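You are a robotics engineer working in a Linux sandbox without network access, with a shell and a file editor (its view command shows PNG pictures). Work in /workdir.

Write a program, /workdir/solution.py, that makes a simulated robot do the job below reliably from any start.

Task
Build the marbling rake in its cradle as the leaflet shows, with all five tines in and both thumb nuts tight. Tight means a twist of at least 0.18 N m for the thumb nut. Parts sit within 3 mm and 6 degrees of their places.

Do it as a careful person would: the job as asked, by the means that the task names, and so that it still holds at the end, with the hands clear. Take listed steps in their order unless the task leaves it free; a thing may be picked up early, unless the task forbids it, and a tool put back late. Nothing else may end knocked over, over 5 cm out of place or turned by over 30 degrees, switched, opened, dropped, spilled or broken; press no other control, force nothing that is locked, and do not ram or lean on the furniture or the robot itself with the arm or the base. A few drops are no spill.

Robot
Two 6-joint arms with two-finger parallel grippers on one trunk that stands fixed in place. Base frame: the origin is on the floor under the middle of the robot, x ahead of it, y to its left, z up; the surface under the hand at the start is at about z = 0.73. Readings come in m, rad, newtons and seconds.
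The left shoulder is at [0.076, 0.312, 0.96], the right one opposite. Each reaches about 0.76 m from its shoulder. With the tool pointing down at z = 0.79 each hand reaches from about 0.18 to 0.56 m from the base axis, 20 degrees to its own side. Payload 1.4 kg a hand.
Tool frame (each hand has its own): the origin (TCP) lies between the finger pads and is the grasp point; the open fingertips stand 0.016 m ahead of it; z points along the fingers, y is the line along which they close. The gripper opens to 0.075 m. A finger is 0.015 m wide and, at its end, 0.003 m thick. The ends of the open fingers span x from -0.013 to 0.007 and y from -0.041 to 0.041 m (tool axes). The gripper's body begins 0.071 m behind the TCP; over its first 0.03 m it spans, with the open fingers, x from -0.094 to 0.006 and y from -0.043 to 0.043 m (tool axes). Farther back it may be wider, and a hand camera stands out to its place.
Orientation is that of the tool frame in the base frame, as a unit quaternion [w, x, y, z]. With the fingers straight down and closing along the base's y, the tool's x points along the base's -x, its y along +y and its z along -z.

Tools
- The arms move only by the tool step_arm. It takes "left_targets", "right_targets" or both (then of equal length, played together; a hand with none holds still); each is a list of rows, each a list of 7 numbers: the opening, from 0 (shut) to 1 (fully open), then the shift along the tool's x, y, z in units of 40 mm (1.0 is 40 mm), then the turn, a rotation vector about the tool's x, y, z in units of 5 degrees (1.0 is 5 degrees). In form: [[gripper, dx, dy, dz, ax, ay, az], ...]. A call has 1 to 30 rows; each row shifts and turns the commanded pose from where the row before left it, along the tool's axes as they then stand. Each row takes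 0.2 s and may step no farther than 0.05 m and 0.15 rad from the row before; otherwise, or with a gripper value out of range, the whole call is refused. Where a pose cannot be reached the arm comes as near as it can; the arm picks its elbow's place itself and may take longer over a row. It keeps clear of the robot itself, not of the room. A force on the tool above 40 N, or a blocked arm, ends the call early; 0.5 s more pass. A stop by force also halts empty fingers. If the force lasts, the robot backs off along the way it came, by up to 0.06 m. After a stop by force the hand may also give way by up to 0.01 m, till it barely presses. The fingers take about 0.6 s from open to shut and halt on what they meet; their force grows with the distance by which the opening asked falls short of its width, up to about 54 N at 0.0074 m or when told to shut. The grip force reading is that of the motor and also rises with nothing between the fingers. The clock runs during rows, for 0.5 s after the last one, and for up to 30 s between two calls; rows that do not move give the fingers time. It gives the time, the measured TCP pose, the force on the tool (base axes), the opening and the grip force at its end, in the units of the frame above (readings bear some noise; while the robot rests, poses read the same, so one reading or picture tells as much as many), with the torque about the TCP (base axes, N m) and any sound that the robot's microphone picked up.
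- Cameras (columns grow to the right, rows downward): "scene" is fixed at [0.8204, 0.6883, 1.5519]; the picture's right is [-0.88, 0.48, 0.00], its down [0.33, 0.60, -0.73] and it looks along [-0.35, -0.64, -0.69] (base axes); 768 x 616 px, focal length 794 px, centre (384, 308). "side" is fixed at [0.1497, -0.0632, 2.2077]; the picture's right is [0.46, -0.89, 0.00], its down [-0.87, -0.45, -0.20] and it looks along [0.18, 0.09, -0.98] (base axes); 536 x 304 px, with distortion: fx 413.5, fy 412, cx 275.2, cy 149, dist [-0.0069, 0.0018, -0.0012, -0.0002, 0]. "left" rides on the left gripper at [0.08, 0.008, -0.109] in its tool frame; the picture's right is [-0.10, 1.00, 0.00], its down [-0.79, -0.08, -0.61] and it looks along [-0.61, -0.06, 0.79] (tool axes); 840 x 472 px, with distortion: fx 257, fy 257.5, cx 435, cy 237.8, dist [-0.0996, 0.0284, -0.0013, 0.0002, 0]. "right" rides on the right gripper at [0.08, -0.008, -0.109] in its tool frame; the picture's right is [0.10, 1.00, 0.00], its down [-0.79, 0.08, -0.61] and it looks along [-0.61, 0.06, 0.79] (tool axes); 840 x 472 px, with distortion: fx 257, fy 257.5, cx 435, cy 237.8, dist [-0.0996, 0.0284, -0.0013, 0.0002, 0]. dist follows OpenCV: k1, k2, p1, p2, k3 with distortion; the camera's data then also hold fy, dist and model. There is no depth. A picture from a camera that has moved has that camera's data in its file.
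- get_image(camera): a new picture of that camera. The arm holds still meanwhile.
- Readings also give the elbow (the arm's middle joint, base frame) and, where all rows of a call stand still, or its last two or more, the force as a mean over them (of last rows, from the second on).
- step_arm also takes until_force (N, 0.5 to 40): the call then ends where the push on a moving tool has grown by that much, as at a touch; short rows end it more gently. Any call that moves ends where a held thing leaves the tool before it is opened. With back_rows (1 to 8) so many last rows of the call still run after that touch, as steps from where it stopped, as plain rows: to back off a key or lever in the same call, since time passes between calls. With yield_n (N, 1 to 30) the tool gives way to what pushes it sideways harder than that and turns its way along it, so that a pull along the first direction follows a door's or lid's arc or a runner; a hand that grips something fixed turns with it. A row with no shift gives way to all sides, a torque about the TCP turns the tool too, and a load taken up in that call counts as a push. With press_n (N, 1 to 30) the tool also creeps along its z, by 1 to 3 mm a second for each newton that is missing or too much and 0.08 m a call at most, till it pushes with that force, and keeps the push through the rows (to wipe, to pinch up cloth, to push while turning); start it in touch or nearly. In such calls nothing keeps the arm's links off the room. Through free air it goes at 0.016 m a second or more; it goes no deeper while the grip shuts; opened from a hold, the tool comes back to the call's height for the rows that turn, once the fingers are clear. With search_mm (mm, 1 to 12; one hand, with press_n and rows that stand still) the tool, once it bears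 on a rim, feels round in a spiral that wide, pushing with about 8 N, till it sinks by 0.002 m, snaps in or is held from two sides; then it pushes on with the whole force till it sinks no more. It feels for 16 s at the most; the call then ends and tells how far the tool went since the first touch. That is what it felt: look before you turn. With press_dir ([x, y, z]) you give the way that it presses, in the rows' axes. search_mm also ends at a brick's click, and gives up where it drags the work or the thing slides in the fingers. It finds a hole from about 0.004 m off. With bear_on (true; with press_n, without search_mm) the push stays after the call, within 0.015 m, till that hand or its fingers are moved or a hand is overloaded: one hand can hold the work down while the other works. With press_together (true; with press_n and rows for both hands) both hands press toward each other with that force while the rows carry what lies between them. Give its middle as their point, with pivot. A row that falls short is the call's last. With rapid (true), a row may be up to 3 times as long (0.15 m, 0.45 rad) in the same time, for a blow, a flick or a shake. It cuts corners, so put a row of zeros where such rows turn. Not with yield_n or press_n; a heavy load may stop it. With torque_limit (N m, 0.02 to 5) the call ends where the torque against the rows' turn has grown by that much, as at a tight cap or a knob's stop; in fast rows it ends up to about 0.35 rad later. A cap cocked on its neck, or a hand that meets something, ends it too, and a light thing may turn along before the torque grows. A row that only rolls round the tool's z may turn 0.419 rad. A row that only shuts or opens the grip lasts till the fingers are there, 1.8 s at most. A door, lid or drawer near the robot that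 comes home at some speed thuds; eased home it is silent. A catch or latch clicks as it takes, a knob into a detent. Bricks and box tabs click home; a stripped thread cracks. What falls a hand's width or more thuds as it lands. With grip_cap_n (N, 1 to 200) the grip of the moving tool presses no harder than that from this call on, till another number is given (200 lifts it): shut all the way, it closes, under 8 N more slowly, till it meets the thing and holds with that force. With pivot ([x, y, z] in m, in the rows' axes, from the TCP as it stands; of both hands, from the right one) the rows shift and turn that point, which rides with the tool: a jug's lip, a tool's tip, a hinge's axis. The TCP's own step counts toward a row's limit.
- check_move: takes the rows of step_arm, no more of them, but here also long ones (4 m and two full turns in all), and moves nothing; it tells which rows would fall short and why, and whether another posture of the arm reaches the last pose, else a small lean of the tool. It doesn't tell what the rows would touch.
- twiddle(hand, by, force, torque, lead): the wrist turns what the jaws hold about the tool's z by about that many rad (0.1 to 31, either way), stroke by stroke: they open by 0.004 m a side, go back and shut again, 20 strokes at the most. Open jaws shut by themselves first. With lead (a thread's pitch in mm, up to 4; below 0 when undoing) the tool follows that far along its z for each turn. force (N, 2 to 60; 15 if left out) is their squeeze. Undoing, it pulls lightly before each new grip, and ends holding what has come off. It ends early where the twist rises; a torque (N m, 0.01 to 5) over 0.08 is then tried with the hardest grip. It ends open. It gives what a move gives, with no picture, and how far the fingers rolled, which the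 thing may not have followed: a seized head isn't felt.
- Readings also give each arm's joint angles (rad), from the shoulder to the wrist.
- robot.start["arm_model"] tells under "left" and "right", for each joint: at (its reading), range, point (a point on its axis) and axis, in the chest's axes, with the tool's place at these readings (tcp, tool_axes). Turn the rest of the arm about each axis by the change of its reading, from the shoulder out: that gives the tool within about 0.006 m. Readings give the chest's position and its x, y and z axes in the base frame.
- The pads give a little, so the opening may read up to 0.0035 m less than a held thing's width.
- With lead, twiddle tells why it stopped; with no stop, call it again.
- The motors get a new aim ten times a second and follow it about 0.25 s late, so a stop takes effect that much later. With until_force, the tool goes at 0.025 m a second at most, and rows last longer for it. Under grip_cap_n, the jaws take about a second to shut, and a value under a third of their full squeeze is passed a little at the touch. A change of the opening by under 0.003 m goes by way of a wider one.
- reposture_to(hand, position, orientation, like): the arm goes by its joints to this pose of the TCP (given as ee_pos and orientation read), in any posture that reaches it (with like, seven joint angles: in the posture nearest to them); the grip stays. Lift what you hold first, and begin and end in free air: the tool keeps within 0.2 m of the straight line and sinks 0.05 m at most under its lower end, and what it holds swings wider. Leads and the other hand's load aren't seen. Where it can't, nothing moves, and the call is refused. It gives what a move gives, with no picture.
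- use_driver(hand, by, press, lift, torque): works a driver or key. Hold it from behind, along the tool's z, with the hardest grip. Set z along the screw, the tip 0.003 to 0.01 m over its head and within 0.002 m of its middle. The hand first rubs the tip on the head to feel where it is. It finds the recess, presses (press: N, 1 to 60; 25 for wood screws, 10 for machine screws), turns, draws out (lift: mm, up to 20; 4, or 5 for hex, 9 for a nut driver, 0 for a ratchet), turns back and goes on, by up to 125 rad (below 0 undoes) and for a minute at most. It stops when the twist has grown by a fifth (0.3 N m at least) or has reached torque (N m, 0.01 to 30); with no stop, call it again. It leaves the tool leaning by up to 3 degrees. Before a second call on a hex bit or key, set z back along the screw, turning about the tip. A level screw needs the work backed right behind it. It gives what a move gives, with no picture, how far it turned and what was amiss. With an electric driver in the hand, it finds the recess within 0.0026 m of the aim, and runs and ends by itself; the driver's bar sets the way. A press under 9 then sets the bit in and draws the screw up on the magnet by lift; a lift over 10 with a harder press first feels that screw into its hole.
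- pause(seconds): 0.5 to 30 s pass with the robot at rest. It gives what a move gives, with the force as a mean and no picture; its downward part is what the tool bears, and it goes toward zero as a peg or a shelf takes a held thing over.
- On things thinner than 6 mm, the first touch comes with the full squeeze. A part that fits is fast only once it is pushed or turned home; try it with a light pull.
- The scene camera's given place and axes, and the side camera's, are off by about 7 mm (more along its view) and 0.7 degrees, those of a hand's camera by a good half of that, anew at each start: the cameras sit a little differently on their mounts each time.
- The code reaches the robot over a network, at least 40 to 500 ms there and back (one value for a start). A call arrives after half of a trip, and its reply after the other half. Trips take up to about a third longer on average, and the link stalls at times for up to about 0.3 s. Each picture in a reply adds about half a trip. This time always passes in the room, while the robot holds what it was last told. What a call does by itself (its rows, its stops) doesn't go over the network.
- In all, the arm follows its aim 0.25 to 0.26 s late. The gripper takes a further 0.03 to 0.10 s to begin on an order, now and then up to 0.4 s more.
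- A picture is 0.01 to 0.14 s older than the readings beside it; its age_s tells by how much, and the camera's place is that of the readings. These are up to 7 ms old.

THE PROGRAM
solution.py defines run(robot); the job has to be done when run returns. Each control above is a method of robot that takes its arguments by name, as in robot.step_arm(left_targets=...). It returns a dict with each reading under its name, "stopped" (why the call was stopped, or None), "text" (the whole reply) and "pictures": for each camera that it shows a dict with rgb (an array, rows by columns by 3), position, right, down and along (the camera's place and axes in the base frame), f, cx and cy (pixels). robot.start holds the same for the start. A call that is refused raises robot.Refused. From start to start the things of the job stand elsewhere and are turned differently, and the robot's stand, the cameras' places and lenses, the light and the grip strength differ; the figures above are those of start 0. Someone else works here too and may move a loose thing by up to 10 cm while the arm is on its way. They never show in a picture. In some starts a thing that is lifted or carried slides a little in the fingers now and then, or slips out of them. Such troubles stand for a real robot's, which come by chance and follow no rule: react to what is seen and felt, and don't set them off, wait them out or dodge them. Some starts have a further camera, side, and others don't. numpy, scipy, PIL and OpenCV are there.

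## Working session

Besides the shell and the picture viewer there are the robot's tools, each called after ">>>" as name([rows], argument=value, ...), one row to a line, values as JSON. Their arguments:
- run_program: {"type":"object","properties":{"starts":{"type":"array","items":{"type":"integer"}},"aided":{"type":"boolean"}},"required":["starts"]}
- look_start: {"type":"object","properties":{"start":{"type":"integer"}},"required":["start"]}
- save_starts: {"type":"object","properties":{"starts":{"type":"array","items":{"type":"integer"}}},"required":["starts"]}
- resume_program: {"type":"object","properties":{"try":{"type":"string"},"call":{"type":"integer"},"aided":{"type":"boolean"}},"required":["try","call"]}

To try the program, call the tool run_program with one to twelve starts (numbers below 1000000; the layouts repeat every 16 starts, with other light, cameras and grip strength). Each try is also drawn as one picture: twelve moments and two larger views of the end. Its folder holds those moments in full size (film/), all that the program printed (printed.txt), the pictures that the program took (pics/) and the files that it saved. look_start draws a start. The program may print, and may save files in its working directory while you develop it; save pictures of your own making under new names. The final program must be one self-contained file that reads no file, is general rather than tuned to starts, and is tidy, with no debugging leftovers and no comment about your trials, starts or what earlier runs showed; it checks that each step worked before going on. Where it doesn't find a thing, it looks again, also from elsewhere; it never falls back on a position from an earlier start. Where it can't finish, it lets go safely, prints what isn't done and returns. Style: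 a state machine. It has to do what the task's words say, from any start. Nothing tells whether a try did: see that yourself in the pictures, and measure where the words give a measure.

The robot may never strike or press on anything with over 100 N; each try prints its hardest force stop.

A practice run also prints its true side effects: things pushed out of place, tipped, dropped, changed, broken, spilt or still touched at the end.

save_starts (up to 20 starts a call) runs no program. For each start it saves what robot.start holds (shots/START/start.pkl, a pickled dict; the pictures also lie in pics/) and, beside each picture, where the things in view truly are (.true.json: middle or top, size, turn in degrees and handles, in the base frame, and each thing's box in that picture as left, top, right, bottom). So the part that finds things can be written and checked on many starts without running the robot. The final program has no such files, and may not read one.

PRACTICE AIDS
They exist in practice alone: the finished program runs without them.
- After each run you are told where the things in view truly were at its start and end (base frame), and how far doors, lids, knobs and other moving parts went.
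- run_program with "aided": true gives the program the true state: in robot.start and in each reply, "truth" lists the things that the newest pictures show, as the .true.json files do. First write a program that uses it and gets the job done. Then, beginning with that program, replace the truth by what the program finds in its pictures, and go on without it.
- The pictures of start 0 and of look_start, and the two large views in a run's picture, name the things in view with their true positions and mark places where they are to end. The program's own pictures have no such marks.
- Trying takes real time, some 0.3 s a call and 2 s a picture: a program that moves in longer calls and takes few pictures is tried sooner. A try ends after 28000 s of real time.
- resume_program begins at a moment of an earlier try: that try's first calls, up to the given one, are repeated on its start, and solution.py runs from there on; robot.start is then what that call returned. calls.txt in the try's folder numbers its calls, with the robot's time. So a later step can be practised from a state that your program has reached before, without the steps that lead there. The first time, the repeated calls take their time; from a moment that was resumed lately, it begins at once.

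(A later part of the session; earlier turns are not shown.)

```bash
cd /workdir && sed -n '828,834p' runs/022_start0/calls.txt | cut -c1-400; echo; sed -n '590,604p' runs/022_start9/dev.txt | cut -c1-200; echo; sed -n '18,45p' runs/022_start8/dev.txt | cut -c1-200; echo; sed -n '296,335p' runs/022_start8/dev.txt | cut -c1-220
```

```text
828 1534.4 s step_arm
829 1535.6 s step_arm
830 1536.8 s step_arm
831 1538.0 s step_arm
832 1540.2 s step_arm
833 1545.0 s step_arm
834 1545.3 s get_image

213 r gauge c1098 0.82  [-0.3  0.2  0.1] 
   gauge support=0.82 count=71 reckoned=0.28 change=0.04 rake=[ 0.4  0.8  0.1 -0.2  0.1  5.3]
   STOP step_arm stopped in row 21 (right hand): the torque grew by the amount asked; the commanded pose is now the measured one
-3:0.32 -5:0.46 -8:0.40 -11:0.40 -14:0.43 -17:0.43 -20:0.46 -23:0.51 -25:0.53 -28:0.57 -31:0.64 1:-0.07 1:-0.30 2:-0.44 3:-0.52 5:-0.49 6:-0.46 -2:0.41 -4:0.56 -7:0.59 -10:0.80 -13:0.68 -16:0.75 -19:0
== SCREW thumb nut c1127 t2303
   spanner side=left lean=40 heading=40 sweep=110
214 l gauge c1131 0.73  [0.6 2.3 0. ] 
   gauge support=0.51 count=66 reckoned=0.07 change=0.6 rake=[-0.4  0.8  0.  -0.2  0.1  5.3]
     measure nut 0.81/73 [-0.  -1.1  0.6  0.2  0.4 -0.4] z 819.8
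215 l gauge c1135 0.74  [-0.1 -0.2 -0.1] 
   gauge support=0.53 count=82 reckoned=0.69 change=-0.18 rake=[-0.4  0.8  0.  -0.2  0.1  5.3]
     measure nut 0.84/75 [-0.1 -1.  -0.2  0.3  0.6 -0.3] z 819.7
Setback: the thumb nut did not come between the fingers
== RECOVER thumb nut c1139 t2326
== SEEK thumb nut c1141 t2329

   exact kind=nut score=1.02 at=[-121.6 -209.3  747.1] tilt=180 support=0.59 count=265 n=3 near=0 looks=1
14 l look_at c32 0.85  [0.6 0.2 1.9] 
   exact kind=nut score=1.06 at=[-121.5 -209.3  747.1] tilt=179 support=0.56 count=261 n=3 near=2 looks=2
15 r look_at c35 0.93  [-2.8 -1.  -1.4] 
16 r look_at c38 0.88  [ 0.2  1.6 -1.2] 
17 r look_at c41 0.92  [0.5 0.8 2.4] 
18 r look_at c44 0.96  [-0.3  0.2 -2. ] 
19 r look_at c47 0.93  [-0.4  0.3  0.7] 
20 r look_at c50 0.92  [ 0.7 -1.5 -0.4] 
21 l look_at c53 0.86  [0.9 1.  0.2] 
22 r look_at c56 0.93  [1.3 0.7 0.1] 
23 r look_at c58 0.93  [ 0.6 -2.3 -0.8] 
24 l look_at c61 0.86  [-0.6 -0.8 -1. ] 
Setback: a thumb nut is nowhere to be seen
== RECOVER None c61 t259
== SEEK None c63 t262
27 l look_at c68 0.87  [ 0.3 -1.2 -0.1] 
   exact kind=nut score=0.53 at=[-106.6   -0.4  739.2] tilt=54 support=0.33 count=67 n=1 near=1 looks=1
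28 r look_at c71 0.95  [-0.9  0.1  0.7] 
29 l look_at c74 0.89  [-0.5  0.6 -0.2] 
30 r look_at c77 0.95  [ 0.6 -0.1 -0.2] 
31 l look_at c80 0.86  [-0.4 -0.5 -0.6] 
32 l look_at c82 0.85  [ 0.6 -0.1 -0.5] 
33 r look_at c85 0.94  [0.4 1.2 0.3] 
34 r look_at c87 0.97  [ 1.2 -0.4  0.8] 
   exact kind=nut score=0.95 at=[-124.6 -208.5  731.8] tilt=18 support=0.8 count=50 n=1 near=1 looks=1
== CHOOSE None c87 t335
   plan part=round tine worth=0.96 arm=left g=44 heading=0 lean=40 side=0 fitting=True

     measure nut 0.78/69 [ 0.7 -2.  -0.9 -1.  -0.3  1.1] z 729.1
== CHOOSE thumb nut c339 t804
   plan part=thumb nut worth=0.93 arm=right g=84 heading=-45 lean=30 side=0 fitting=True
== TAKE thumb nut c339 t806
140 r take c343 0.90  [0.2 0.4 0.3] 
     measure nut 0.74/63 [-3.7  4.1 -1.  -1.6 -2.3  0.1] z 728.0
141 r align c349 0.83  [ 0.3 -0.8  0.1] 
     measure nut 0.78/65 [-0.4 -0.1 -0.4 -0.9 -0.   0.3] z 727.7
142 r align c354 0.91  [0.3 0.7 0.2] 
     measure nut 0.81/68 [ 0.9 -0.6 -0.3  1.2  1.  -0.2] z 727.4
143 r align c360 0.82  [ 0.1 -0.8  0.1] 
     measure nut 0.80/66 [-0.5  0.2 -0.3  0.4 -0.3 -0.6] z 727.1
144 r align c365 0.91  [-0.6  0.3 -0.3] 
     measure nut 0.77/65 [ 0.7 -0.4  0.1 -0.1 -0.3  0.7] z 727.2
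   at grip miss=[-13.9 -20.7  63.4 -14.2  14.3  23.4]
   shut opening=0.0 width=29.0
Setback: the thumb nut did not come between the fingers
== RECOVER thumb nut c371 t848
== SEEK thumb nut c373 t849
147 r look_at c379 0.79  [-0.1  0.1 -0.2] 
148 r look_at c381 0.93  [0.8 0.3 0.1] 
149 l look_at c385 0.76  [0.9 0.4 0.4] 
   exact kind=nut score=0.86 at=[-267.2 -151.   748.2] tilt=177 support=0.62 count=81 n=1 near=1 looks=1
150 r look_at c388 0.92  [-1.2 -0.8 -1.2] 
   exact kind=nut score=1.0 at=[-267.8 -151.1  747.5] tilt=178 support=0.58 count=177 n=2 near=2 looks=2
151 r look_at c390 0.97  [-1.8  2.1  0.5] 
152 r look_at c392 0.15 UNPLACED [ 1.3 -0.3 -0. ] 
   STOP step_arm stopped in row 2 (right hand): the force on the tool passed its limit at 40 N (the readings are from after the stop); the commanded pose is now the measured one
Setback: the right arm was stopped: stopped in row 2 (right hand): the force on the tool passed its limit at 40 N (the readings are from after the stop); the commanded pose is now the measured one
== RECOVER thumb nut c393 t906
   STOP step_arm stopped in row 2 (right hand): the force on the tool passed its limit at 40 N (the readings are from after the stop); the commanded pose is now the measured one
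Setback: the right arm was stopped: stopped in row 2 (right hand): the force on the tool passed its limit at 40 N (the readings are from after the stop); the commanded pose is now the measured one
== RECOVER thumb nut c394 t906
== SEEK thumb nut c396 t908
155 l look_at c401 0.74  [ 0.1 -0.4  0.1] 
156 r look_at c404 0.94  [ 1.2 -0.7  0.4] 
157 l look_at c407 0.83  [-0.3  0.2  0. ] 
158 r look_at c410 0.95  [-0.4  0.3  0. ] 
159 l look_at c413 0.85  [-0.4 -1.2 -0.2] 
   exact kind=nut score=0.74 at=[-267.9 -150.5  748.6] tilt=180 support=0.72 count=80 n=1 near=1 looks=1
```

```bash
cd /workdir && cat src/a_geometry.py
```

```text
"""Builds the marbling rake in its cradle: round tines, flat tines, handle bar, thumb nuts.

All places are given in the jig's frame: the origin lies on the floor under the middle of the
rake head, y runs along the rake head, x away from the robot and z up.  The hand cameras find
their own pose against a model of the jig, which also calibrates the soft arms as they work.
"""
import contextlib
import enum
import itertools

import cv2
import numpy as np
from scipy.spatial import ConvexHull
from scipy.spatial.transform import Rotation

MM = 0.001
DEG = np.pi / 180
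UP = np.array([0.0, 0.0, 1.0])


# ---------------------------------------------------------------- poses

def turn(vector):
    return Rotation.from_rotvec(vector).as_matrix()


def turn_vector(matrix):
    return Rotation.from_matrix(matrix).as_rotvec()


def pose_of(position=(0, 0, 0), axes=None):
    pose = np.eye(4)
    pose[:3, 3] = position
    if axes is not None:
        u, _, v = np.linalg.svd(axes)
        pose[:3, :3] = u @ v
    return pose


def flat_pose(x, y, z, yaw=0.0):
    return pose_of((x, y, z), turn(UP * yaw))


def inverse(pose):
    result = np.eye(4)
    result[:3, :3] = pose[:3, :3].T
    result[:3, 3] = -pose[:3, 3] @ pose[:3, :3]
    return result


def carry(pose, points):
    return np.asarray(points) @ pose[:3, :3].T + pose[:3, 3]


def carry_each(poses, points):
    return points @ poses[:, :3, :3].transpose(0, 2, 1) + poses[:, None, :3, 3]


def poses_of(positions, axes):
    poses = np.tile(np.eye(4), (len(positions), 1, 1))
    poses[:, :3, 3], poses[:, :3, :3] = positions, axes
    return poses


def spun(vector, centre=(0, 0, 0)):
    """The pose that turns about a centre."""
    return displaced(np.eye(4), np.r_[0, 0, 0, vector], centre)


def displaced(pose, twist, centre=None):
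    """The pose turned by twist[3:] about the centre and shifted by twist[:3]."""
    centre = pose[:3, 3] if centre is None else np.asarray(centre)
    spin = turn(twist[3:])
    result = np.eye(4)
    result[:3, :3] = spin @ pose[:3, :3]
    result[:3, 3] = centre + spin @ (pose[:3, 3] - centre) + twist[:3]
    return result


def shifted(pose, shift):
    return displaced(pose, np.r_[shift, 0, 0, 0])


def twist_between(start, end, point=(0, 0, 0)):
    """Shift of a point that rides with the pose, and the turn, from one pose to another."""
    return np.r_[carry(end, point) - carry(start, point), turn_vector(end[:3, :3] @ start[:3, :3].T)]


def spread(shift, angle):
    """A covariance of twists from standard deviations."""
    return np.diag(np.r_[np.broadcast_to(shift, 3), np.broadcast_to(angle, 3)] ** 2)


def spread_in(pose, shift, angle):
    """A covariance of twists from standard deviations along a pose's own axes."""
    axes = np.kron(np.eye(2), pose[:3, :3])
    return axes @ spread(shift, angle) @ axes.T


def tilt_of(pose):
    return float(np.arccos(np.clip(pose[2, 2], -1, 1)))


def yaw_of(pose):
    return float(np.arctan2(pose[1, 0] - pose[0, 1], pose[0, 0] + pose[1, 1]))


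def wrapped(angle, period=2 * np.pi):
    return (angle + period / 2) % period - period / 2


def heading_of(tool):
    """The direction in which the tool leans, or would lean: square to the line along which it closes."""
    return float(np.arctan2(-tool[0, 1], tool[1, 1]))


def tool_axes(yaw, lean):
    """Fingers down and closing level, leaning away from the camera toward the direction yaw."""
    return turn(UP * yaw) @ turn([0, -lean, 0]) @ np.diag([-1.0, 1.0, -1.0])


# ---------------------------------------------------------------- shapes

def box(xs, ys, zs):
    return np.array(list(itertools.product(xs, ys, zs)), float)


def ring(x, y, z, radius, count=24):
    angles = np.arange(count) * 2 * np.pi / count
    return np.c_[x + radius * np.cos(angles), y + radius * np.sin(angles), np.full(count, z)]


def rod(x, y, *levels, count=24):
    """An upright body of revolution from (z, radius) pairs."""
    return np.vstack([ring(x, y, z, radius, count) for z, radius in levels])


def along(start, end, spacing):
    count = max(1, int(np.linalg.norm(end - start) / spacing))
    return start + ((np.arange(count) + 0.5) / count)[:, None] * (end - start)


class Shape:
    """A union of convex pieces, with outlines (marks) drawn on its faces."""

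    def __init__(self, pieces, marks=(), spacing=2 * MM):
        self.pieces = pieces
        planes, samples = [], []
        self.hulls = [ConvexHull(vertices) for vertices in pieces]
        for vertices, hull in zip(pieces, self.hulls):
            planes.append(np.unique(hull.equations.round(7), axis=0))
            for face, neighbours in enumerate(hull.neighbors):
                for k, other in enumerate(neighbours):
                    normals = hull.equations[[face, other], :3]
                    if other > face and normals[0] @ normals[1] < 0.9999:
                        start, end = vertices[np.delete(hull.simplices[face], k)]
                        samples.append(self._edge(start, end, normals, spacing))
        for outline in marks:
            for start, end in zip(outline, np.roll(outline, 1, axis=0)):
                samples.append(self._edge(start, end, np.zeros((2, 3)), spacing))
        self.planes = np.vstack(planes)
        self.first = np.cumsum([0] + [len(p) for p in planes[:-1]])
        self.points, self.tangents, self.side_a, self.side_b = np.split(np.vstack(samples), 4, axis=1)
        self.sharp = (self.side_a * self.side_b).sum(1) < 0.6
        corners = np.vstack(pieces + [self.points])
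        self.skin = corners[np.unique((corners / (3 * MM)).round(), axis=0, return_index=True)[1]]
        self.low, self.high = corners.min(0), corners.max(0)

    @staticmethod
    def _edge(start, end, normals, spacing):
        points = along(start, end, spacing)
        rest = np.r_[(end - start) / np.linalg.norm(end - start), normals.ravel()]
        return np.c_[points, np.tile(rest, (len(points), 1))]

    def distance(self, points):
        """A lower bound of each point's distance from the shape; below zero inside it."""
        heights = points @ self.planes[:, :3].T + self.planes[:, 3]
        return np.maximum.reduceat(heights, self.first, axis=-1).min(-1)

    def nearest(self, points, limit):
        """The least distance of any of the points, as far as it is below the limit."""
        near = points[((points > self.low - limit) & (points < self.high + limit)).all(1)]
        return min(limit, self.distance(near).min()) if len(near) else limit

    def hides(self, points, eye, margin):
        """Which points the shape, grown by the margin, hides from the eye."""
        here = points @ self.planes[:, :3].T + self.planes[:, 3] - margin
        there = self.planes[:, :3] @ eye + self.planes[:, 3] - margin
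        crossing = here / (here - there + 1e-12)
        enter = np.maximum.reduceat(np.where(there <= here, crossing, 0), self.first, axis=1)
        leave = np.minimum.reduceat(np.where(there > here, crossing, 1), self.first, axis=1)
        return (np.maximum(enter, 0) < np.minimum(leave, 1)).any(1)

    def outline(self, eyes):
        """Which edge samples make a line in a picture taken from an eye, or from each of several."""
        facing_a, facing_b = (eyes @ side.T - (self.points * side).sum(1) for side in (self.side_a, self.side_b))
        return np.where(self.sharp, np.maximum(facing_a, facing_b) >= 0, facing_a * facing_b < 0)

    def surface(self, count, pieces):
        """Points spread evenly over the outside of the first so many pieces, and their normals."""
        random = np.random.RandomState(0)
        triangles = np.vstack([hull.points[hull.simplices] for hull in self.hulls[:pieces]])
        normals = np.vstack([hull.equations[:, :3] for hull in self.hulls[:pieces]])
        areas = np.linalg.norm(np.cross(triangles[:, 1] - triangles[:, 0], triangles[:, 2] - triangles[:, 0]), axis=1)
        chosen = np.searchsorted(np.cumsum(areas) / areas.sum(), (np.arange(count) + 0.5) / count)
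        points = (triangles[chosen] * random.dirichlet(np.ones(3), count)[..., None]).sum(1)
        outside = self.distance(points + 0.1 * MM * normals[chosen]) > 0
        return points[outside], normals[chosen[outside]]


def clearance(bodies, obstacles, limit=0.02):
    """The least distance between two lists of (shape, pose), as far as it is below the limit."""
    for (shape, pose), (other, other_pose) in itertools.product(bodies, obstacles):
        relative = inverse(other_pose) @ pose
        middle = carry(relative, (shape.low + shape.high) / 2)
        outside = np.maximum(np.maximum(other.low - middle, middle - other.high), 0)
        if np.linalg.norm(outside) < np.linalg.norm(shape.high - shape.low) / 2 + max(limit, 0):
            limit = min(limit, other.nearest(carry(relative, shape.skin), max(limit, 0)),
                        shape.nearest(carry(inverse(relative), other.skin), max(limit, 0)))
    return limit


# ---------------------------------------------------------------- the jig and the parts

TABLE_Z, BOARD_Z, POST_Z, RAKE_Z, STUD_Z = 0.730, 0.741, 0.793, 0.795, 0.830
BOARD_X, BOARD_Y = (-0.090, 0.160), (-0.280, 0.280)
STUD_YS = (0.078, -0.078)
SEAT_YS = {"round": (0.052, 0.0, -0.052), "flat": (0.026, -0.026)}
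POSTS = (("round", -0.035, 0.220), ("round", -0.035, 0.165), ("round", -0.035, -0.220),
         ("flat", 0.025, 0.195), ("flat", -0.035, -0.165))
HEAD_HEIGHT, TINE_LENGTH = 0.014, 0.050
BAR_Z, BAR_THICKNESS, HANDLE_HEIGHT = RAKE_Z + HEAD_HEIGHT, 0.010, 0.048
NUT_RADIUS, BOSS_HEIGHT, NUT_HEIGHT = 0.0144, 0.005, 0.017

RAKE_PIECES = [box((-0.016, 0.016), (-0.096, 0.096), (0.779, RAKE_Z))] + [
    rod(0, y, (RAKE_Z, 0.004), (STUD_Z - 0.001, 0.004), (STUD_Z, 0.0031), count=16) for y in STUD_YS]
RAKE_HOLES = [ring(0, y, RAKE_Z, 0.0026, 12) for y in SEAT_YS["round"]] + [
    box((-0.0018, 0.0018), (y - 0.0063, y + 0.0063), (RAKE_Z,))[[0, 1, 3, 2]] for y in SEAT_YS["flat"]]
RAKE = Shape(RAKE_PIECES, RAKE_HOLES)
CRADLE_PIECES = [box((-0.027, 0.027), (s * 0.068, s * 0.1078), (BOARD_Z, 0.7909)) for s in (1, -1)]
DARK_PIECES = CRADLE_PIECES + [box((-0.022, 0.022), (-0.068, 0.068), (BOARD_Z,))]
JIG = Shape([box(BOARD_X, BOARD_Y, (TABLE_Z, BOARD_Z))] + RAKE_PIECES + CRADLE_PIECES
            + [box((x - 0.013, x + 0.013), (y - 0.013, y + 0.013), (BOARD_Z, POST_Z)) for _, x, y in POSTS],
            RAKE_HOLES, 3 * MM)
TABLE_AND_LEAFLET = Shape([box((-0.6, 0.6), (-1, 1), (0.6, TABLE_Z)),
                           np.vstack([box((0.19, 0.6), (-0.4, 0.4), (TABLE_Z,)),
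                                      box((0.30, 0.6), (-0.4, 0.4), (1.0,))])], spacing=1.0)
TRUNK = Shape([box((-0.12, 0.145), (-0.44, 0.44), (0.76, 0.88)), rod(0, 0, (0.88, 0.06), (1.6, 0.06), count=8)], spacing=1.0)

# A tine's origin lies under its head; that of the handle bar and of a nut in its bottom face.
SHAPES = {
    "round": Shape([rod(0, 0, (0, 0.007), (HEAD_HEIGHT - 0.0004, 0.007)),
                    rod(0, 0, (0, 0.0025), (-0.044, 0.0025), (-TINE_LENGTH, 0.0005), count=16)], spacing=1.5 * MM),
    "flat": Shape([box((-0.006, 0.006), (-0.008, 0.008), (0, HEAD_HEIGHT - 0.0004)),
                   np.vstack([box((-0.0015, 0.0015), (-0.006, 0.006), (0, -0.044)),
                              box((-0.0004, 0.0004), (-0.003, 0.003), (-TINE_LENGTH,))])], spacing=1.5 * MM),
    "handle": Shape([box((-0.014, 0.014), (-0.096, 0.096), (0, BAR_THICKNESS)),
                     np.vstack([box((-0.007, 0.007), (-0.026, 0.026), (BAR_THICKNESS,)),
                                box((-0.007, 0.007), (-0.032, 0.032), (0.040,)),
                                box((-0.007, 0.007), (-0.0305, 0.0305), (0.045,)),
                                box((-0.006, 0.006), (-0.026, 0.026), (HANDLE_HEIGHT - 0.0003,))])],
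                    [ring(0, y, BAR_THICKNESS, 0.0042, 12) for y in STUD_YS]),
    "nut": Shape([rod(0, 0, (BOSS_HEIGHT, NUT_RADIUS), (NUT_HEIGHT, NUT_RADIUS), count=36),
                  rod(0, 0, (0, 0.007), (BOSS_HEIGHT, 0.007))],
                 [ring(0, 0, z, 0.0041, 16) for z in (0, NUT_HEIGHT)], 1.5 * MM),
}

# ---------------------------------------------------------------- the hand, in the tool's frame

FULL_OPENING = 0.075
FINGERTIP = np.array([0.006, 0.0, 0.016])
FINGERTIP_THICKNESS = 0.0034
FINGER_SECTIONS = ((0.016, -0.004, FINGERTIP_THICKNESS), (-0.004, -0.020, 0.0085), (-0.038, -0.048, 0.022),
                   (-0.058, -0.088, 0.026), (-0.072, -0.090, 0.026))


def finger_shape(side):
    sections = [box((back, FINGERTIP[0]), (0, side * thickness), (z,)) for z, back, thickness in FINGER_SECTIONS]
    return Shape([np.vstack(pair) for pair in zip(sections, sections[1:])], spacing=4 * MM)


FINGERS = {side: finger_shape(side) for side in (1, -1)}
PALM = Shape([box((-0.094, 0.006), (-0.043, 0.043), (-0.101, -0.066)),
              rod(-0.044, 0, (-0.101, 0.031), (-0.240, 0.031), count=12)], spacing=8 * MM)
CAMERA_HOUSING = Shape([box((-0.015, 0.080), (-0.012, 0.012), (-0.122, -0.109)),
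                        box((0.072, 0.102), (-0.021, 0.021), (-0.132, -0.103))], spacing=6 * MM)

ARM_LINK = Shape([box((-0.05, 0.31), (-0.05, 0.05), (-0.05, 0.05))], spacing=1.0)


def hand_bodies(tool, opening):
    """(shape, pose) of the fingers and the palm."""
    return [(FINGERS[s], tool @ pose_of((0, s * opening / 2, 0))) for s in (1, -1)] + [(PALM, tool)]
```

```bash
cd /workdir && nproc && free -g | head -2 && cat show.py && ls runs/022_start8 | head && sed -n '1,18p' runs/022_start8/dev.txt | cut -c1-200; sed -n '270,296p' runs/022_start8/dev.txt | cut -c1-220
```

```text
2
               total        used        free      shared  buff/cache   available
Mem:               3           0           3           0           0           3
from lv import *
import sys
run=sys.argv[1]; kind=sys.argv[2]; half=int(sys.argv[3]); ds=load(run)
ims=[]
for k in map(int,sys.argv[4:]):
    d=ds[k]; v=view(d)
    bodies=[(SHAPES[kk],p) for kk,p in d.get('parts',[]) if p is not None and (kk==kind or kind=='all')]
    c=carry(d['tool'],FINGERTIP) if 'tool' in d else np.array([0,0,.78])
    ims.append(around(v,c,(int(half*1.3),half),max(1,round(190/half)),bodies,label=k))
mont(ims,'v/show.png',3)
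calls.txt
dev.txt
film
film.png
log.pkl
pics
printed.txt
solution.py
== FIND_JIG None c0 t0
== CALIBRATE None c0 t6
2 l calibrate c4 0.83  [ 2.1 -0.1 -6.3] 
3 l calibrate c6 0.85  [-0.2 -0.7  0.9] 
4 l calibrate c8 0.82  [-1.1 -0.6  0.4] 
5 l calibrate c10 0.80  [ 3.3 -0.6 -0.2] 
6 r calibrate c13 0.90  [-2.  -2.2 -0.6] 
7 r calibrate c15 0.89  [ 0.5 -2.7 -1.6] 
8 r calibrate c17 0.87  [-0.9  0.8  1. ] 
9 r calibrate c19 0.88  [ 1.5  0.4 -1.9] 
10 r calibrate c21 0.88  [ 2.4 -0.8  0.3] 
== SEEK None c21 t47
11 r look_at c23 0.94  [-4.3 -2.6 -2.1] 
   exact kind=handle score=1.27 at=[-107.8  -77.   730.3] tilt=1 support=0.77 count=709 n=3 near=0 looks=1
12 l look_at c26 0.92  [-1.7  0.5 -0.7] 
   exact kind=nut score=1.18 at=[-116.9   50.1  730. ] tilt=0 support=0.87 count=185 n=3 near=1 looks=1
13 r look_at c29 0.84  [-0.5  1.7  0.2] 
   exact kind=nut score=1.02 at=[-121.6 -209.3  747.1] tilt=180 support=0.59 count=265 n=3 near=0 looks=1
   plan part=thumb nut worth=0.96 arm=right g=84 heading=-4 lean=15 side=7 fitting=True
== TAKE thumb nut c312 t750
129 r take c316 0.90  [ 0.5 -0.2  1.8] 
     measure nut 0.53/65 [-3.4  0.6 -0.4 -2.7 -4.5  2.1] z 731.4
130 r align c319 0.86  [-0.3  0.1 -0.1] 
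     measure nut 0.49/65 [0. 0. 0. 0. 0. 0.] z 731.4
131 r align c321 0.86  [-0.3  0.1 -0.3] 
     measure nut 0.56/67 [-0.7 -0.1 -0.3 -4.1  1.   8.8] z 731.1
132 r align c323 0.84  [ 0.2 -0.1  0.2] 
     measure nut 0.41/69 [0. 0. 0. 0. 0. 0.] z 731.1
133 r align c326 0.87  [-0.5  0.  -0.4] 
     measure nut 0.51/75 [ 0.7  0.4 -0.  -3.5 -3.1  4.4] z 731.1
   at grip miss=[-0.5  0.4 -0.8  6.8  2.3 -7. ]
   shut opening=27.2 width=29.0
134 r take c328 0.85  [-0.1  0.3  0.1] 
     measure nut 0.50/52 [ 0.6  0.1 -0.4  6.  11.6  0. ] z 730.7
135 r measure_grip c330 0.87  [ 0.1 -0.2 -0.7] held 0.74/50 SLID [  -4.     0.3    2.4   -5.  -279.9    2.1]
   grip was=0.7411991953849792 now=[0.74, 0.75] change=[  0.8   0.5  -0.5  37.9 -15.3  -0.3]
== CARRY thumb nut c330 t778
   carry seat=0.0 rest=0.48
== LAY_DOWN thumb nut c330 t778
136 r lay_down c332 0.86  [ 1.4 -1.  -0. ] held 0.79/50  [-0.  -0.   0.  -2.3 -1.8  0.6]
137 r align c334 0.82  [-0.7  0.6  0.1] held 0.73/51  [ 0.1  0.1  0.  -1.9 -1.2  0.5]
138 r lay_down c336 0.81  [-0.3  0.3  0.1] held 0.83/51  [-0.   0.  -0.  -1.6 -1.2  0.4]
   laid at=[-0.7  0.1 -3.3  0.5  6.6  5.8]
139 r lay_down c339 0.79  [ 0.2 -0.7 -0.1] 
     measure nut 0.78/69 [ 0.7 -2.  -0.9 -1.  -0.3  1.1] z 729.1
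```

```bash
cd /workdir && cat src/b_vision.py src/b_search.py
```

```text
# ---------------------------------------------------------------- pictures

class View:
    """A picture with its lens and the camera's pose."""

    def __init__(self, picture):
        self.rgb = np.asarray(picture["rgb"])
        self.size = np.array(self.rgb.shape[1::-1])
        self.pose = pose_of(picture["position"], np.array([picture["right"], picture["down"], picture["along"]]).T)
        self.focal = np.array([picture["f"], picture.get("fy", picture["f"])], float)
        self.centre = np.array([picture["cx"], picture["cy"]]) - 0.5
        self.lens = np.array(picture.get("dist", np.zeros(5)), float)
        self.tone = cv2.GaussianBlur(np.sqrt(self.rgb.astype(np.float32) / 255), (0, 0), 0.7)
        self.blockers, self.placed, self.doubt = [], True, np.zeros((6, 6))
        self._directions = None
        steps = np.linalg.norm(self.tone[::3, 1::3][:, :-1] - self.tone[::3, 2::3][:, :len(self.tone[0, 1::3]) - 1], axis=2)
        self.faint = float(np.clip(3.5 * np.median(steps), 0.008, 0.03))

    @property
    def eye(self):
        return self.pose[:3, 3]

    def project(self, points):
        local = (points - self.eye) @ self.pose[:3, :3]
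        depth = np.maximum(local[..., 2], 1e-3)
        x, y = np.clip(local[..., 0] / depth, -3, 3), np.clip(local[..., 1] / depth, -3, 3)
        k1, k2, p1, p2, k3 = self.lens
        r2 = x * x + y * y
        gain = 1 + r2 * (k1 + r2 * (k2 + r2 * k3))
        return np.stack([x * gain + 2 * p1 * x * y + p2 * (r2 + 2 * x * x),
                         y * gain + p1 * (r2 + 2 * y * y) + 2 * p2 * x * y], -1) * self.focal + self.centre

    def rays(self, pixels):
        matrix = np.array([[self.focal[0], 0, self.centre[0]], [0, self.focal[1], self.centre[1]], [0, 0, 1]])
        flat = cv2.undistortPointsIter(np.array(pixels, float).reshape(-1, 1, 2), matrix, self.lens, None, None,
                                       (cv2.TERM_CRITERIA_COUNT, 40, 0)).reshape(-1, 2)
        rays = np.c_[flat, np.ones(len(flat))] @ self.pose[:3, :3].T
        return rays / np.linalg.norm(rays, axis=1, keepdims=True)

    def frames(self, points, border=4):
        pixels = self.project(points)
        ahead = (points - self.eye) @ self.pose[:3, 2] > 0.02
        return ahead & (pixels > border).all(-1) & (pixels < self.size - 1 - border).all(-1)

    def unhidden(self, points, bodies, margin=0.5 * MM):
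        free = np.ones(len(points), bool)
        for shape, pose in bodies:
            back = inverse(pose)
            free[free] = ~shape.hides(carry(back, points[free]), carry(back, self.eye), margin)
        return free

    def shows(self, points, bodies):
        return self.frames(points) & self.unhidden(points, bodies + self.blockers)

    def doubt_at(self, point):
        """The covariance of the camera's twist, taken about another point."""
        lever = np.eye(6)
        lever[:3, 3:] = np.cross(np.eye(3), point - self.eye).T
        return lever @ self.doubt @ lever.T

    def normals(self, points, tangents):
        step = self.project(points + 1e-4 * tangents) - self.project(points)
        return step[..., ::-1] * [-1, 1] / (np.linalg.norm(step, axis=-1, keepdims=True) + 1e-12)

    def cover(self, pieces, margin):
        """A mask of the pixels that show any of the convex pieces, widened by so many pixels."""
        mask = np.zeros(self.rgb.shape[:2], np.uint8)
        for vertices in pieces:
            points = np.vstack([vertices, *((1 - share) * vertices + share * vertices[k] for share in (1 / 3, 2 / 3)
                                            for k in range(0, len(vertices), len(vertices) // 8 + 1))])
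            points = points[(points - self.eye) @ self.pose[:3, 2] > 0.01]
            if len(points):
                cv2.fillConvexPoly(mask, cv2.convexHull(self.project(points).round().astype(np.int32)), 1)
        return cv2.dilate(mask, np.ones((2 * margin + 1,) * 2, np.uint8)) > 0

    def edge_samples(self, shape, pose, others=(), border=4):
        """Points and tangents of a shape's edges that this picture should show, a few pixels apart."""
        eye = carry(inverse(pose), self.eye)
        chosen = np.flatnonzero(shape.outline(eye))
        chosen = chosen[self.frames(carry(pose, shape.points[chosen]), border)]
        points, tangents = carry(pose, shape.points[chosen]), shape.tangents[chosen] @ pose[:3, :3].T
        slope = np.arctan2(*self.normals(points, tangents).T) % np.pi
        cells = np.c_[self.project(points) // 4, slope // 0.8]
        order = np.argsort(np.linalg.norm(points - self.eye, axis=1))
        seen = order[~shape.hides(shape.points[chosen[order]], eye, -0.1 * MM)]
        seen = seen[np.unique(cells[seen], axis=0, return_index=True)[1]]
        seen = seen[self.unhidden(points[seen], others, 0.0)]
        seen = seen[self.unhidden(points[seen], self.blockers, 1.2 * MM)]
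        return points[seen], tangents[seen]

    def edges_near(self, pixels, normals, reach):
        """For each pixel the offsets along its normal of the three strongest edges, and their weights."""
        offsets = np.arange(-reach - 1, reach + 1.01, 0.5)
        across = normals[:, ::-1] * [1, -1]
        profile = 0
        for aside in (-1.2, 0, 1.2):
            spots = (pixels[:, None] + aside * across[:, None] + offsets[:, None] * normals[:, None]).astype(np.float32)
            profile = profile + cv2.remap(self.tone, spots, None, cv2.INTER_CUBIC, borderMode=cv2.BORDER_REPLICATE) / 3
        contrast = np.linalg.norm(profile[:, 2:] - profile[:, :-2], axis=2)
        slope = np.linalg.norm(profile[:, 2:] ** 2 - profile[:, :-2] ** 2, axis=2)
        before, here, after = slope[:, :-2], slope[:, 1:-1], slope[:, 2:]
        strength = np.where((here >= before) & (here > after), contrast[:, 1:-1], 0)
        places = offsets[2:-2] + 0.25 * np.clip((before - after) / np.minimum(before - 2 * here + after, -1e-9), -1, 1)
        best = np.argsort(-strength, axis=1)[:, :3]
        strength = np.take_along_axis(strength, best, 1)
        return np.take_along_axis(places, best, 1), np.clip((strength / self.faint - 0.5) / 1.5, 0, 1)

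    def directions(self, blur):
        """The edges' directions as doubled angles, blurred."""
        if self._directions is None:
            smooth = cv2.GaussianBlur(self.tone, (0, 0), 0.8)
            gx, gy = (cv2.Sobel(smooth, cv2.CV_32F, *order) / 8 for order in ((1, 0), (0, 1)))
            xx, yy, xy = (gx * gx).sum(2), (gy * gy).sum(2), (gx * gy).sum(2)
            self._directions = np.dstack([xx - yy, 2 * xy]) / (xx + yy + self.faint ** 2)[..., None]
        return cv2.GaussianBlur(self._directions, (0, 0), blur)


def doubled(normals):
    x, y = normals[..., 0], normals[..., 1]
    return np.stack([x * x - y * y, 2 * x * y], -1)


def look_up(image, pixels):
    """The image's values at pixels of the shape (rows, columns, 2); zero outside it."""
    pixels = pixels.astype(np.float32)
    return np.concatenate([cv2.remap(image, pixels[k:k + 30000], None, cv2.INTER_LINEAR)
                           for k in range(0, len(pixels), 30000)])


def twisted(points, twists, centre):
    """The points under each of several twists."""
    return (points - centre) @ turn(twists[:, 3:]).transpose(0, 2, 1) + centre + twists[:, None, :3]


class Fit:
    """Aligns a shape's edges with those in some pictures, by a twist about a centre."""

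    PIXEL_NOISE = 1.0

    def __init__(self, shape, pose, views, prior, centre=None, others=()):
        self.shape, self.start, self.views, self.prior, self.others = shape, pose, views, prior, others
        self.centre = pose[:3, 3].copy() if centre is None else np.array(centre)
        self.twist = np.zeros(6)
        self.information = np.zeros((6, 6))
        self.support, self.count = 0.0, 0

    @property
    def pose(self):
        return displaced(self.start, self.twist, self.centre)

    @property
    def covariance(self):
        return np.linalg.inv(self.information + np.linalg.inv(self.prior))

    def _samples(self, border):
        """Per picture: the visible edge points, carried back to the starting pose, and their normals."""
        pose = self.pose
        back = self.start @ inverse(pose)
        for view in self.views:
            points, tangents = view.edge_samples(self.shape, pose, self.others, border)
            if len(points) > 3:
                yield view, carry(back, points), view.normals(points, tangents)

    def search(self, blurs=(8, 6, 4, 4, 3, 3, 2, 1.5), tries=900, seed=0):
        """A rough search through the prior's range, by drawing twists and keeping the best."""
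        random = np.random.RandomState(seed)
        samples = []
        for view, points, normals in self._samples(-20):
            few = random.permutation(len(points))[:200]
            samples.append((view, points[few], doubled(normals[few])))
        if not samples:
            return self
        mean, covariance, stiffness = self.twist, self.prior, np.linalg.inv(self.prior)
        for blur in blurs:
            twists = random.multivariate_normal(mean, covariance, tries)
            score = sum((look_up(view.directions(blur), view.project(twisted(points, twists, self.centre))) * way)
                        .sum(2).mean(1) for view, points, way in samples) / len(samples)
            score -= 0.002 * (twists @ stiffness * twists).sum(1)
            best = twists[np.argsort(-score)[:tries // 22]]
            mean, covariance = best.mean(0), 1.5 * np.cov(best.T) + 0.03 * covariance
        self.twist = mean
        return self

    def refine(self, reach=4.0):
        """Robust least squares on the distances between the shape's edges and the pictures'."""
        stiffness = np.linalg.inv(self.prior)
        nudges = np.vstack([np.zeros(6), 1e-5 * np.eye(6)])
        for reach, widths in ((reach, np.linspace(reach / 2, 1.0, 5)), (2.0, (0.7, 0.5, 0.5))):
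            found = []
            for view, points, normals in self._samples(4):
                pixels = view.project(twisted(points, self.twist[None], self.centre)[0])
                offsets, weights = view.edges_near(pixels, normals, reach)
                found.append((view, points, normals, (pixels * normals).sum(1)[:, None] + offsets, weights))
            if not found:
                self.information, self.support, self.count = np.zeros((6, 6)), 0.0, 0
                return self
            for width in widths:
                self.information, pull, hits = np.zeros((6, 6)), np.zeros(6), []
                for view, points, normals, places, weights in found:
                    reached = (view.project(twisted(points, self.twist + nudges, self.centre)) * normals).sum(2)
                    slopes = (reached[1:] - reached[0]).T / 1e-5
                    misses = reached[0][:, None] - places
                    shares = weights / (1 + (misses / width) ** 2) ** 2
                    pick = shares.argmax(1)[:, None]
                    miss, share, weight = (np.take_along_axis(a, pick, 1)[:, 0] for a in (misses, shares, weights))
                    share = np.sqrt(share * weight) / self.PIXEL_NOISE ** 2
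                    self.information += slopes.T @ (slopes * share[:, None])
                    pull += slopes.T @ (share * miss)
                    hits.append(np.minimum(2 * weight, 1) * (abs(miss) < 0.8))
                self.twist = self.twist - np.linalg.solve(self.information + stiffness, pull + stiffness @ self.twist)
        hits = np.concatenate(hits)
        self.support, self.count = float(hits.mean()), len(hits)
        return self

    def solve(self, good, searches=3, blurs=(8, 6, 4, 4, 3, 3, 2, 1.5)):
        """Refines from the starting pose, and searches more widely while the edges do not bear it out."""
        self.refine()
        best = (self.support, self.count, self.twist, self.information)
        for seed in range(searches):
            if best[0] >= good:
                break
            self.twist = np.zeros(6)
            self.search(blurs, seed=seed).refine()
            if self.support > best[0]:
                best = (self.support, self.count, self.twist, self.information)
        self.support, self.count, self.twist, self.information = best
        return self


def find_jig(view, slack):
    """The jig's pose in the frame of a picture's camera data, which may be off by the angle slack, or None."""
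    middle = np.array([0.0, 0.0, 0.77])
    spots = np.array(list(itertools.product(np.arange(0.36, 0.72, 0.008), np.arange(-0.32, 0.32, 0.008))))
    directions, candidates = view.directions(3.5), []
    for yaw in np.arange(-24, 25, 4) * DEG:
        pose = flat_pose(0.53, 0, 0, yaw)
        points, tangents = view.edge_samples(JIG, pose, border=-200)
        few = np.random.RandomState(0).permutation(len(points))[:220]
        ways = doubled(view.normals(points[few], tangents[few]))
        moved = points[few] + np.c_[spots - pose[:2, 3], np.zeros(len(spots))][:, None]
        scores = (look_up(directions, view.project(moved)) * ways).sum(2).mean(1)
        candidates += [(scores[k], flat_pose(*spots[k], 0, yaw)) for k in np.argsort(-scores)[:2]]
    for _, pose in sorted(candidates, key=lambda c: -c[0])[:4]:
        fit = Fit(JIG, pose, [view], spread(0.012, (slack, slack, 0.04)), carry(pose, middle)).solve(0.7, 2)
        if fit.support > 0.5 and fit.count > 250:
            return fit.pose
    return None


def fingertip_pixel(grey, expected):
    """Where a dark fingertip ends against a brighter background near the expected pixel, or None."""
    zoom, (left, top) = 8, expected.round().astype(int) - 22
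    patch = cv2.resize(grey[top:top + 44, left:left + 44], None, fx=zoom, fy=zoom, interpolation=cv2.INTER_CUBIC)
    dark, bright = np.percentile(patch, 3), np.median(patch[:len(patch) // 2])
    _, labels, stats, _ = cv2.connectedComponentsWithStats((patch < (dark + bright) / 2).astype(np.uint8))
    if bright < 1.45 * dark or len(stats) < 2:
        return None
    rows, columns = np.nonzero(labels == 1 + stats[1:, cv2.CC_STAT_AREA].argmax())
    tip, lower = (columns[rows == rows.min() + int(depth * zoom)] for depth in (1.5, 7))
    if rows.min() < zoom or not 2 * zoom < len(tip) < 7 * zoom or not 5 * zoom < len(lower) < 13 * zoom:
        return None
    return (np.array([tip.mean(), rows.min() - 0.5]) + 0.5) / zoom - 0.5 + [left, top]



# ---------------------------------------------------------------- finding loose parts

# A part's colour: rows (brightness, red over green, green over blue, offset) that are all above zero on it.
# The three are logarithms, taken against the grey board in the same picture.
TINTS = {"round": [(0, -10, 0, -3.0)],
         "flat": [(0, 0, 10, -6.8)],
         "handle": [(0, 20, 0, -3.5), (0, 20, -20, 1.3), (-10, 0, 0, -0.8)],
         "nut": [(-6, 0, 0, -2.2), (0, -20, 0, 3.0), (0, 10, 0, 2.5), (0, 0, -20, 3.8)]}
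# How a part may come to rest: turns about its x and y in degrees.
RESTS = {"round": [(0, -84), (0, 0), (0, 180)],
         "flat": [(0, -84), (84, 0), (0, 0), (0, 180)],
         "handle": [(0, 0), (0, 100)],
         "nut": [(0, 0), (0, 35), (0, 90), (0, 180)]}
FIELD = np.array([(-0.36, -0.48), (0.22, 0.48)])
BOARD_POINTS = box(np.arange(-0.08, 0.151, 0.01), np.arange(-0.27, 0.271, 0.01), (BOARD_Z,))


def pieces_of(bodies):
    return [carry(pose, piece) for shape, pose in bodies for piece in shape.pieces]


def ground_under(points):
    x, y = points[..., 0], points[..., 1]
    return np.where((x > BOARD_X[0]) & (x < BOARD_X[1]) & (abs(y) < BOARD_Y[1]), BOARD_Z, TABLE_Z)


class Search:
    """Seeks a kind of part in any pose, by its colour and its edges in several pictures."""

    def __init__(self, kind, things):
        self.kind, self.shape, self.things = kind, SHAPES[kind], things
        self.points, self.normals = self.shape.surface(90, 1 if kind in SEAT_YS else 2)
        self.middle, self.size = self.points.mean(0), np.linalg.norm(self.shape.high - self.shape.low)
        self.corners = np.vstack(self.shape.pieces)
        self.corners = self.corners[np.unique((self.corners / (5 * MM)).round(), axis=0, return_index=True)[1]]
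        self.random = np.random.RandomState(0)
        self.pictures = []

    def add(self, view):
        """Takes in a picture: +1 where it shows the part's colour, -1 where not, and 0 where it cannot tell."""
        board = BOARD_POINTS[view.shows(BOARD_POINTS + MM * UP, [(JIG, np.eye(4))] + self.things)]
        if len(board) < 20 or not view.placed:
            return
        red, green, blue = np.moveaxis(2 * np.log(view.tone + 0.02), 2, 0)
        tints = np.dstack([(red + green + blue) / 3, red - green, green - blue])
        tints -= np.median(look_up(tints, view.project(board)[None])[0], axis=0)
        rows = np.array(TINTS[self.kind], np.float32)
        signs = (tints @ rows[:, :3].T + rows[:, 3]).min(2).clip(-1, 1)
        alike = [thing for thing in self.things if thing[0] is self.shape]
        signs[view.cover(pieces_of(view.blockers), 4) | view.cover(pieces_of(alike) + DARK_PIECES * (self.kind == "nut"), 2)] = 0
        signs[view.cover(JIG.pieces[1:] + pieces_of(self.things), 1) & (signs < 0)] = 0
        self.pictures.append((view, signs))

    def colour_score(self, poses, pictures):
        points, normals = carry_each(poses, self.points), self.normals @ poses[:, :3, :3].transpose(0, 2, 1)
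        total, weights = 0.0, 0.5
        for view, signs in pictures:
            sights = view.eye - carry_each(poses, self.middle[None])
            distances = np.linalg.norm(sights[:, 0], axis=1)
            shares = 4 * (normals * sights).sum(2).clip(0) / distances[:, None]
            seen = look_up(signs, view.project(points))
            weight = np.minimum(view.focal[0] / distances / 1300, 1.5)
            total, weights = total + weight * (shares * seen).mean(1), weights + 0.5 * weight * (shares * abs(seen)).mean(1)
        corners = carry_each(poses, self.corners)
        gaps = (corners[..., 2] - ground_under(corners)).min(1)
        return total / weights * (1 - np.clip(gaps / 0.04, 0, 0.3)) + np.minimum(gaps + 1.5 * MM, 0) / 0.01

    def edge_score(self, poses, pictures, blur):
        total, order = 0.0, self.random.permutation(len(self.shape.points))
        for view, _ in pictures:
            eyes = np.einsum("kij,ki->kj", poses[:, :3, :3], view.eye - poses[:, :3, 3])
            chosen = order[np.argsort(~self.shape.outline(eyes)[:, order], axis=1, kind="stable")[:, :80]]
            points = carry_each(poses, self.shape.points[chosen])
            ways = doubled(view.normals(points, self.shape.tangents[chosen] @ poses[:, :3, :3].transpose(0, 2, 1)))
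            total = total + (look_up(view.directions(blur), view.project(points)) * ways).sum(2).mean(1)
        return total / len(pictures)

    def attitudes(self, count, rests):
        """Axes in which the part may lie, near one of the ways in which it comes to rest."""
        random, rests = self.random, np.array(rests) * DEG
        wobble = random.normal(size=(count, 3)) * random.choice((0.02, 0.12, 0.3), (count, 1), p=(0.45, 0.35, 0.2))
        return (turn(UP * random.uniform(0, 2 * np.pi, (count, 1))) @ turn(wobble)
                @ turn(np.c_[rests[random.randint(len(rests), size=count)], np.zeros(count)]))

    def guesses(self, view, signs, count):
        """Poses that would put the part on pixels of its colour."""
        pixels = np.argwhere(signs > 0.5)[:, ::-1]
        if len(pixels) < 8:
            return np.zeros((0, 4, 4))
        count *= 4
        rays, axes = view.rays(pixels[self.random.randint(len(pixels), size=count)]), self.attitudes(count, RESTS[self.kind])
        offsets = np.einsum("kij,kj->ki", axes, self.points[self.random.randint(len(self.points), size=count)])
        heights = self.random.choice((TABLE_Z, BOARD_Z, RAKE_Z, 0.82), count, p=(0.4, 0.45, 0.075, 0.075))
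        heights += offsets[:, 2] - (axes[:, 2] @ self.corners.T).min(1)
        places = view.eye + rays * ((view.eye[2] - heights) / np.maximum(-rays[:, 2], 0.01))[:, None] - offsets
        inside = ((places[:, :2] > FIELD[0]) & (places[:, :2] < FIELD[1])).all(1)
        return poses_of(places, axes)[inside][:count // 4]

    def evolve(self, poses, score, steps, kept):
        """Keeps the best poses and shakes them, less and less; gives the last of them, best first, and the best score."""
        for step in steps:
            best = poses[np.argsort(-score(poses, step))[:kept]]
            poses = np.repeat(best, 7, axis=0)
            shakes = self.random.normal(size=(len(poses), 6)) * step * self.random.uniform(0, 1.5, (len(poses), 1))
            axes = turn(shakes[:, 3:] * 2.5 / self.size) @ poses[:, :3, :3]
            middles = carry_each(poses, self.middle[None])[:, 0] + shakes[:, :3]
            poses = np.vstack([best, poses_of(middles - axes @ self.middle, axes)])
        scores = score(poses, steps[-1])
        return poses[np.argsort(-scores)], scores.max()

    def roughly(self):
        """The most likely pose by colour alone, and its score; None where no picture shows the colour."""
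        poses = np.vstack([np.zeros((0, 4, 4))] + [self.guesses(*picture, 4000 // len(self.pictures)) for picture in self.pictures])
        if not len(poses):
            return None, 0.0
        poses, score = self.evolve(poses, lambda poses, _: self.colour_score(poses, self.pictures), np.multiply((6, 5, 4, 3, 2, 2, 1), MM), 100)
        return poses[0], score

    def close_pictures(self, pose):
        """Up to three pictures that show the part in this pose well, the best first."""
        points, rated = carry(pose, self.points[::3]) + 2 * MM * UP, []
        for view, signs in self.pictures:
            share = view.shows(points, [(JIG, np.eye(4))] + self.things).mean()
            rated.append((share * view.focal[0] / np.linalg.norm(view.eye - points.mean(0)), view, signs))
        rated.sort(key=lambda entry: -entry[0])
        return [(view, signs) for worth, view, signs in rated[:3] if worth > 36 / min(self.size, 0.06)]

    def rule_out(self, pose):
        for view, signs in self.pictures:
            signs[view.cover(pieces_of([(self.shape, pose)]), 2) & (signs > 0)] = 0

    def exactly(self, pose, pictures):
        """The fit of the part's edges near a rough pose, whose axes may be wrong."""
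        def score(poses, step):
            return self.colour_score(poses, pictures) + 4 * self.edge_score(poses, pictures, 1 + 600 * step)

        fits, middle = [], carry(pose, self.middle)
        for axes in [np.tile(pose[:3, :3], (40, 1, 1))] + [self.attitudes(600, [rest]) for rest in RESTS[self.kind]]:
            poses = poses_of(middle - axes @ self.middle + self.random.normal(size=(len(axes), 3)) * 1.5 * MM, axes)
            best = self.evolve(poses, score, np.multiply((3, 2, 2, 1.5, 1, 0.7, 0.5), MM), 40)[0][0]
            fits.append(Fit(self.shape, best, [view for view, _ in pictures], spread(2 * MM, 0.06),
                            carry(best, self.middle), [(JIG, np.eye(4))] + self.things).refine(3))
        return max(fits, key=lambda fit: fit.support * fit.count ** 0.3)
```

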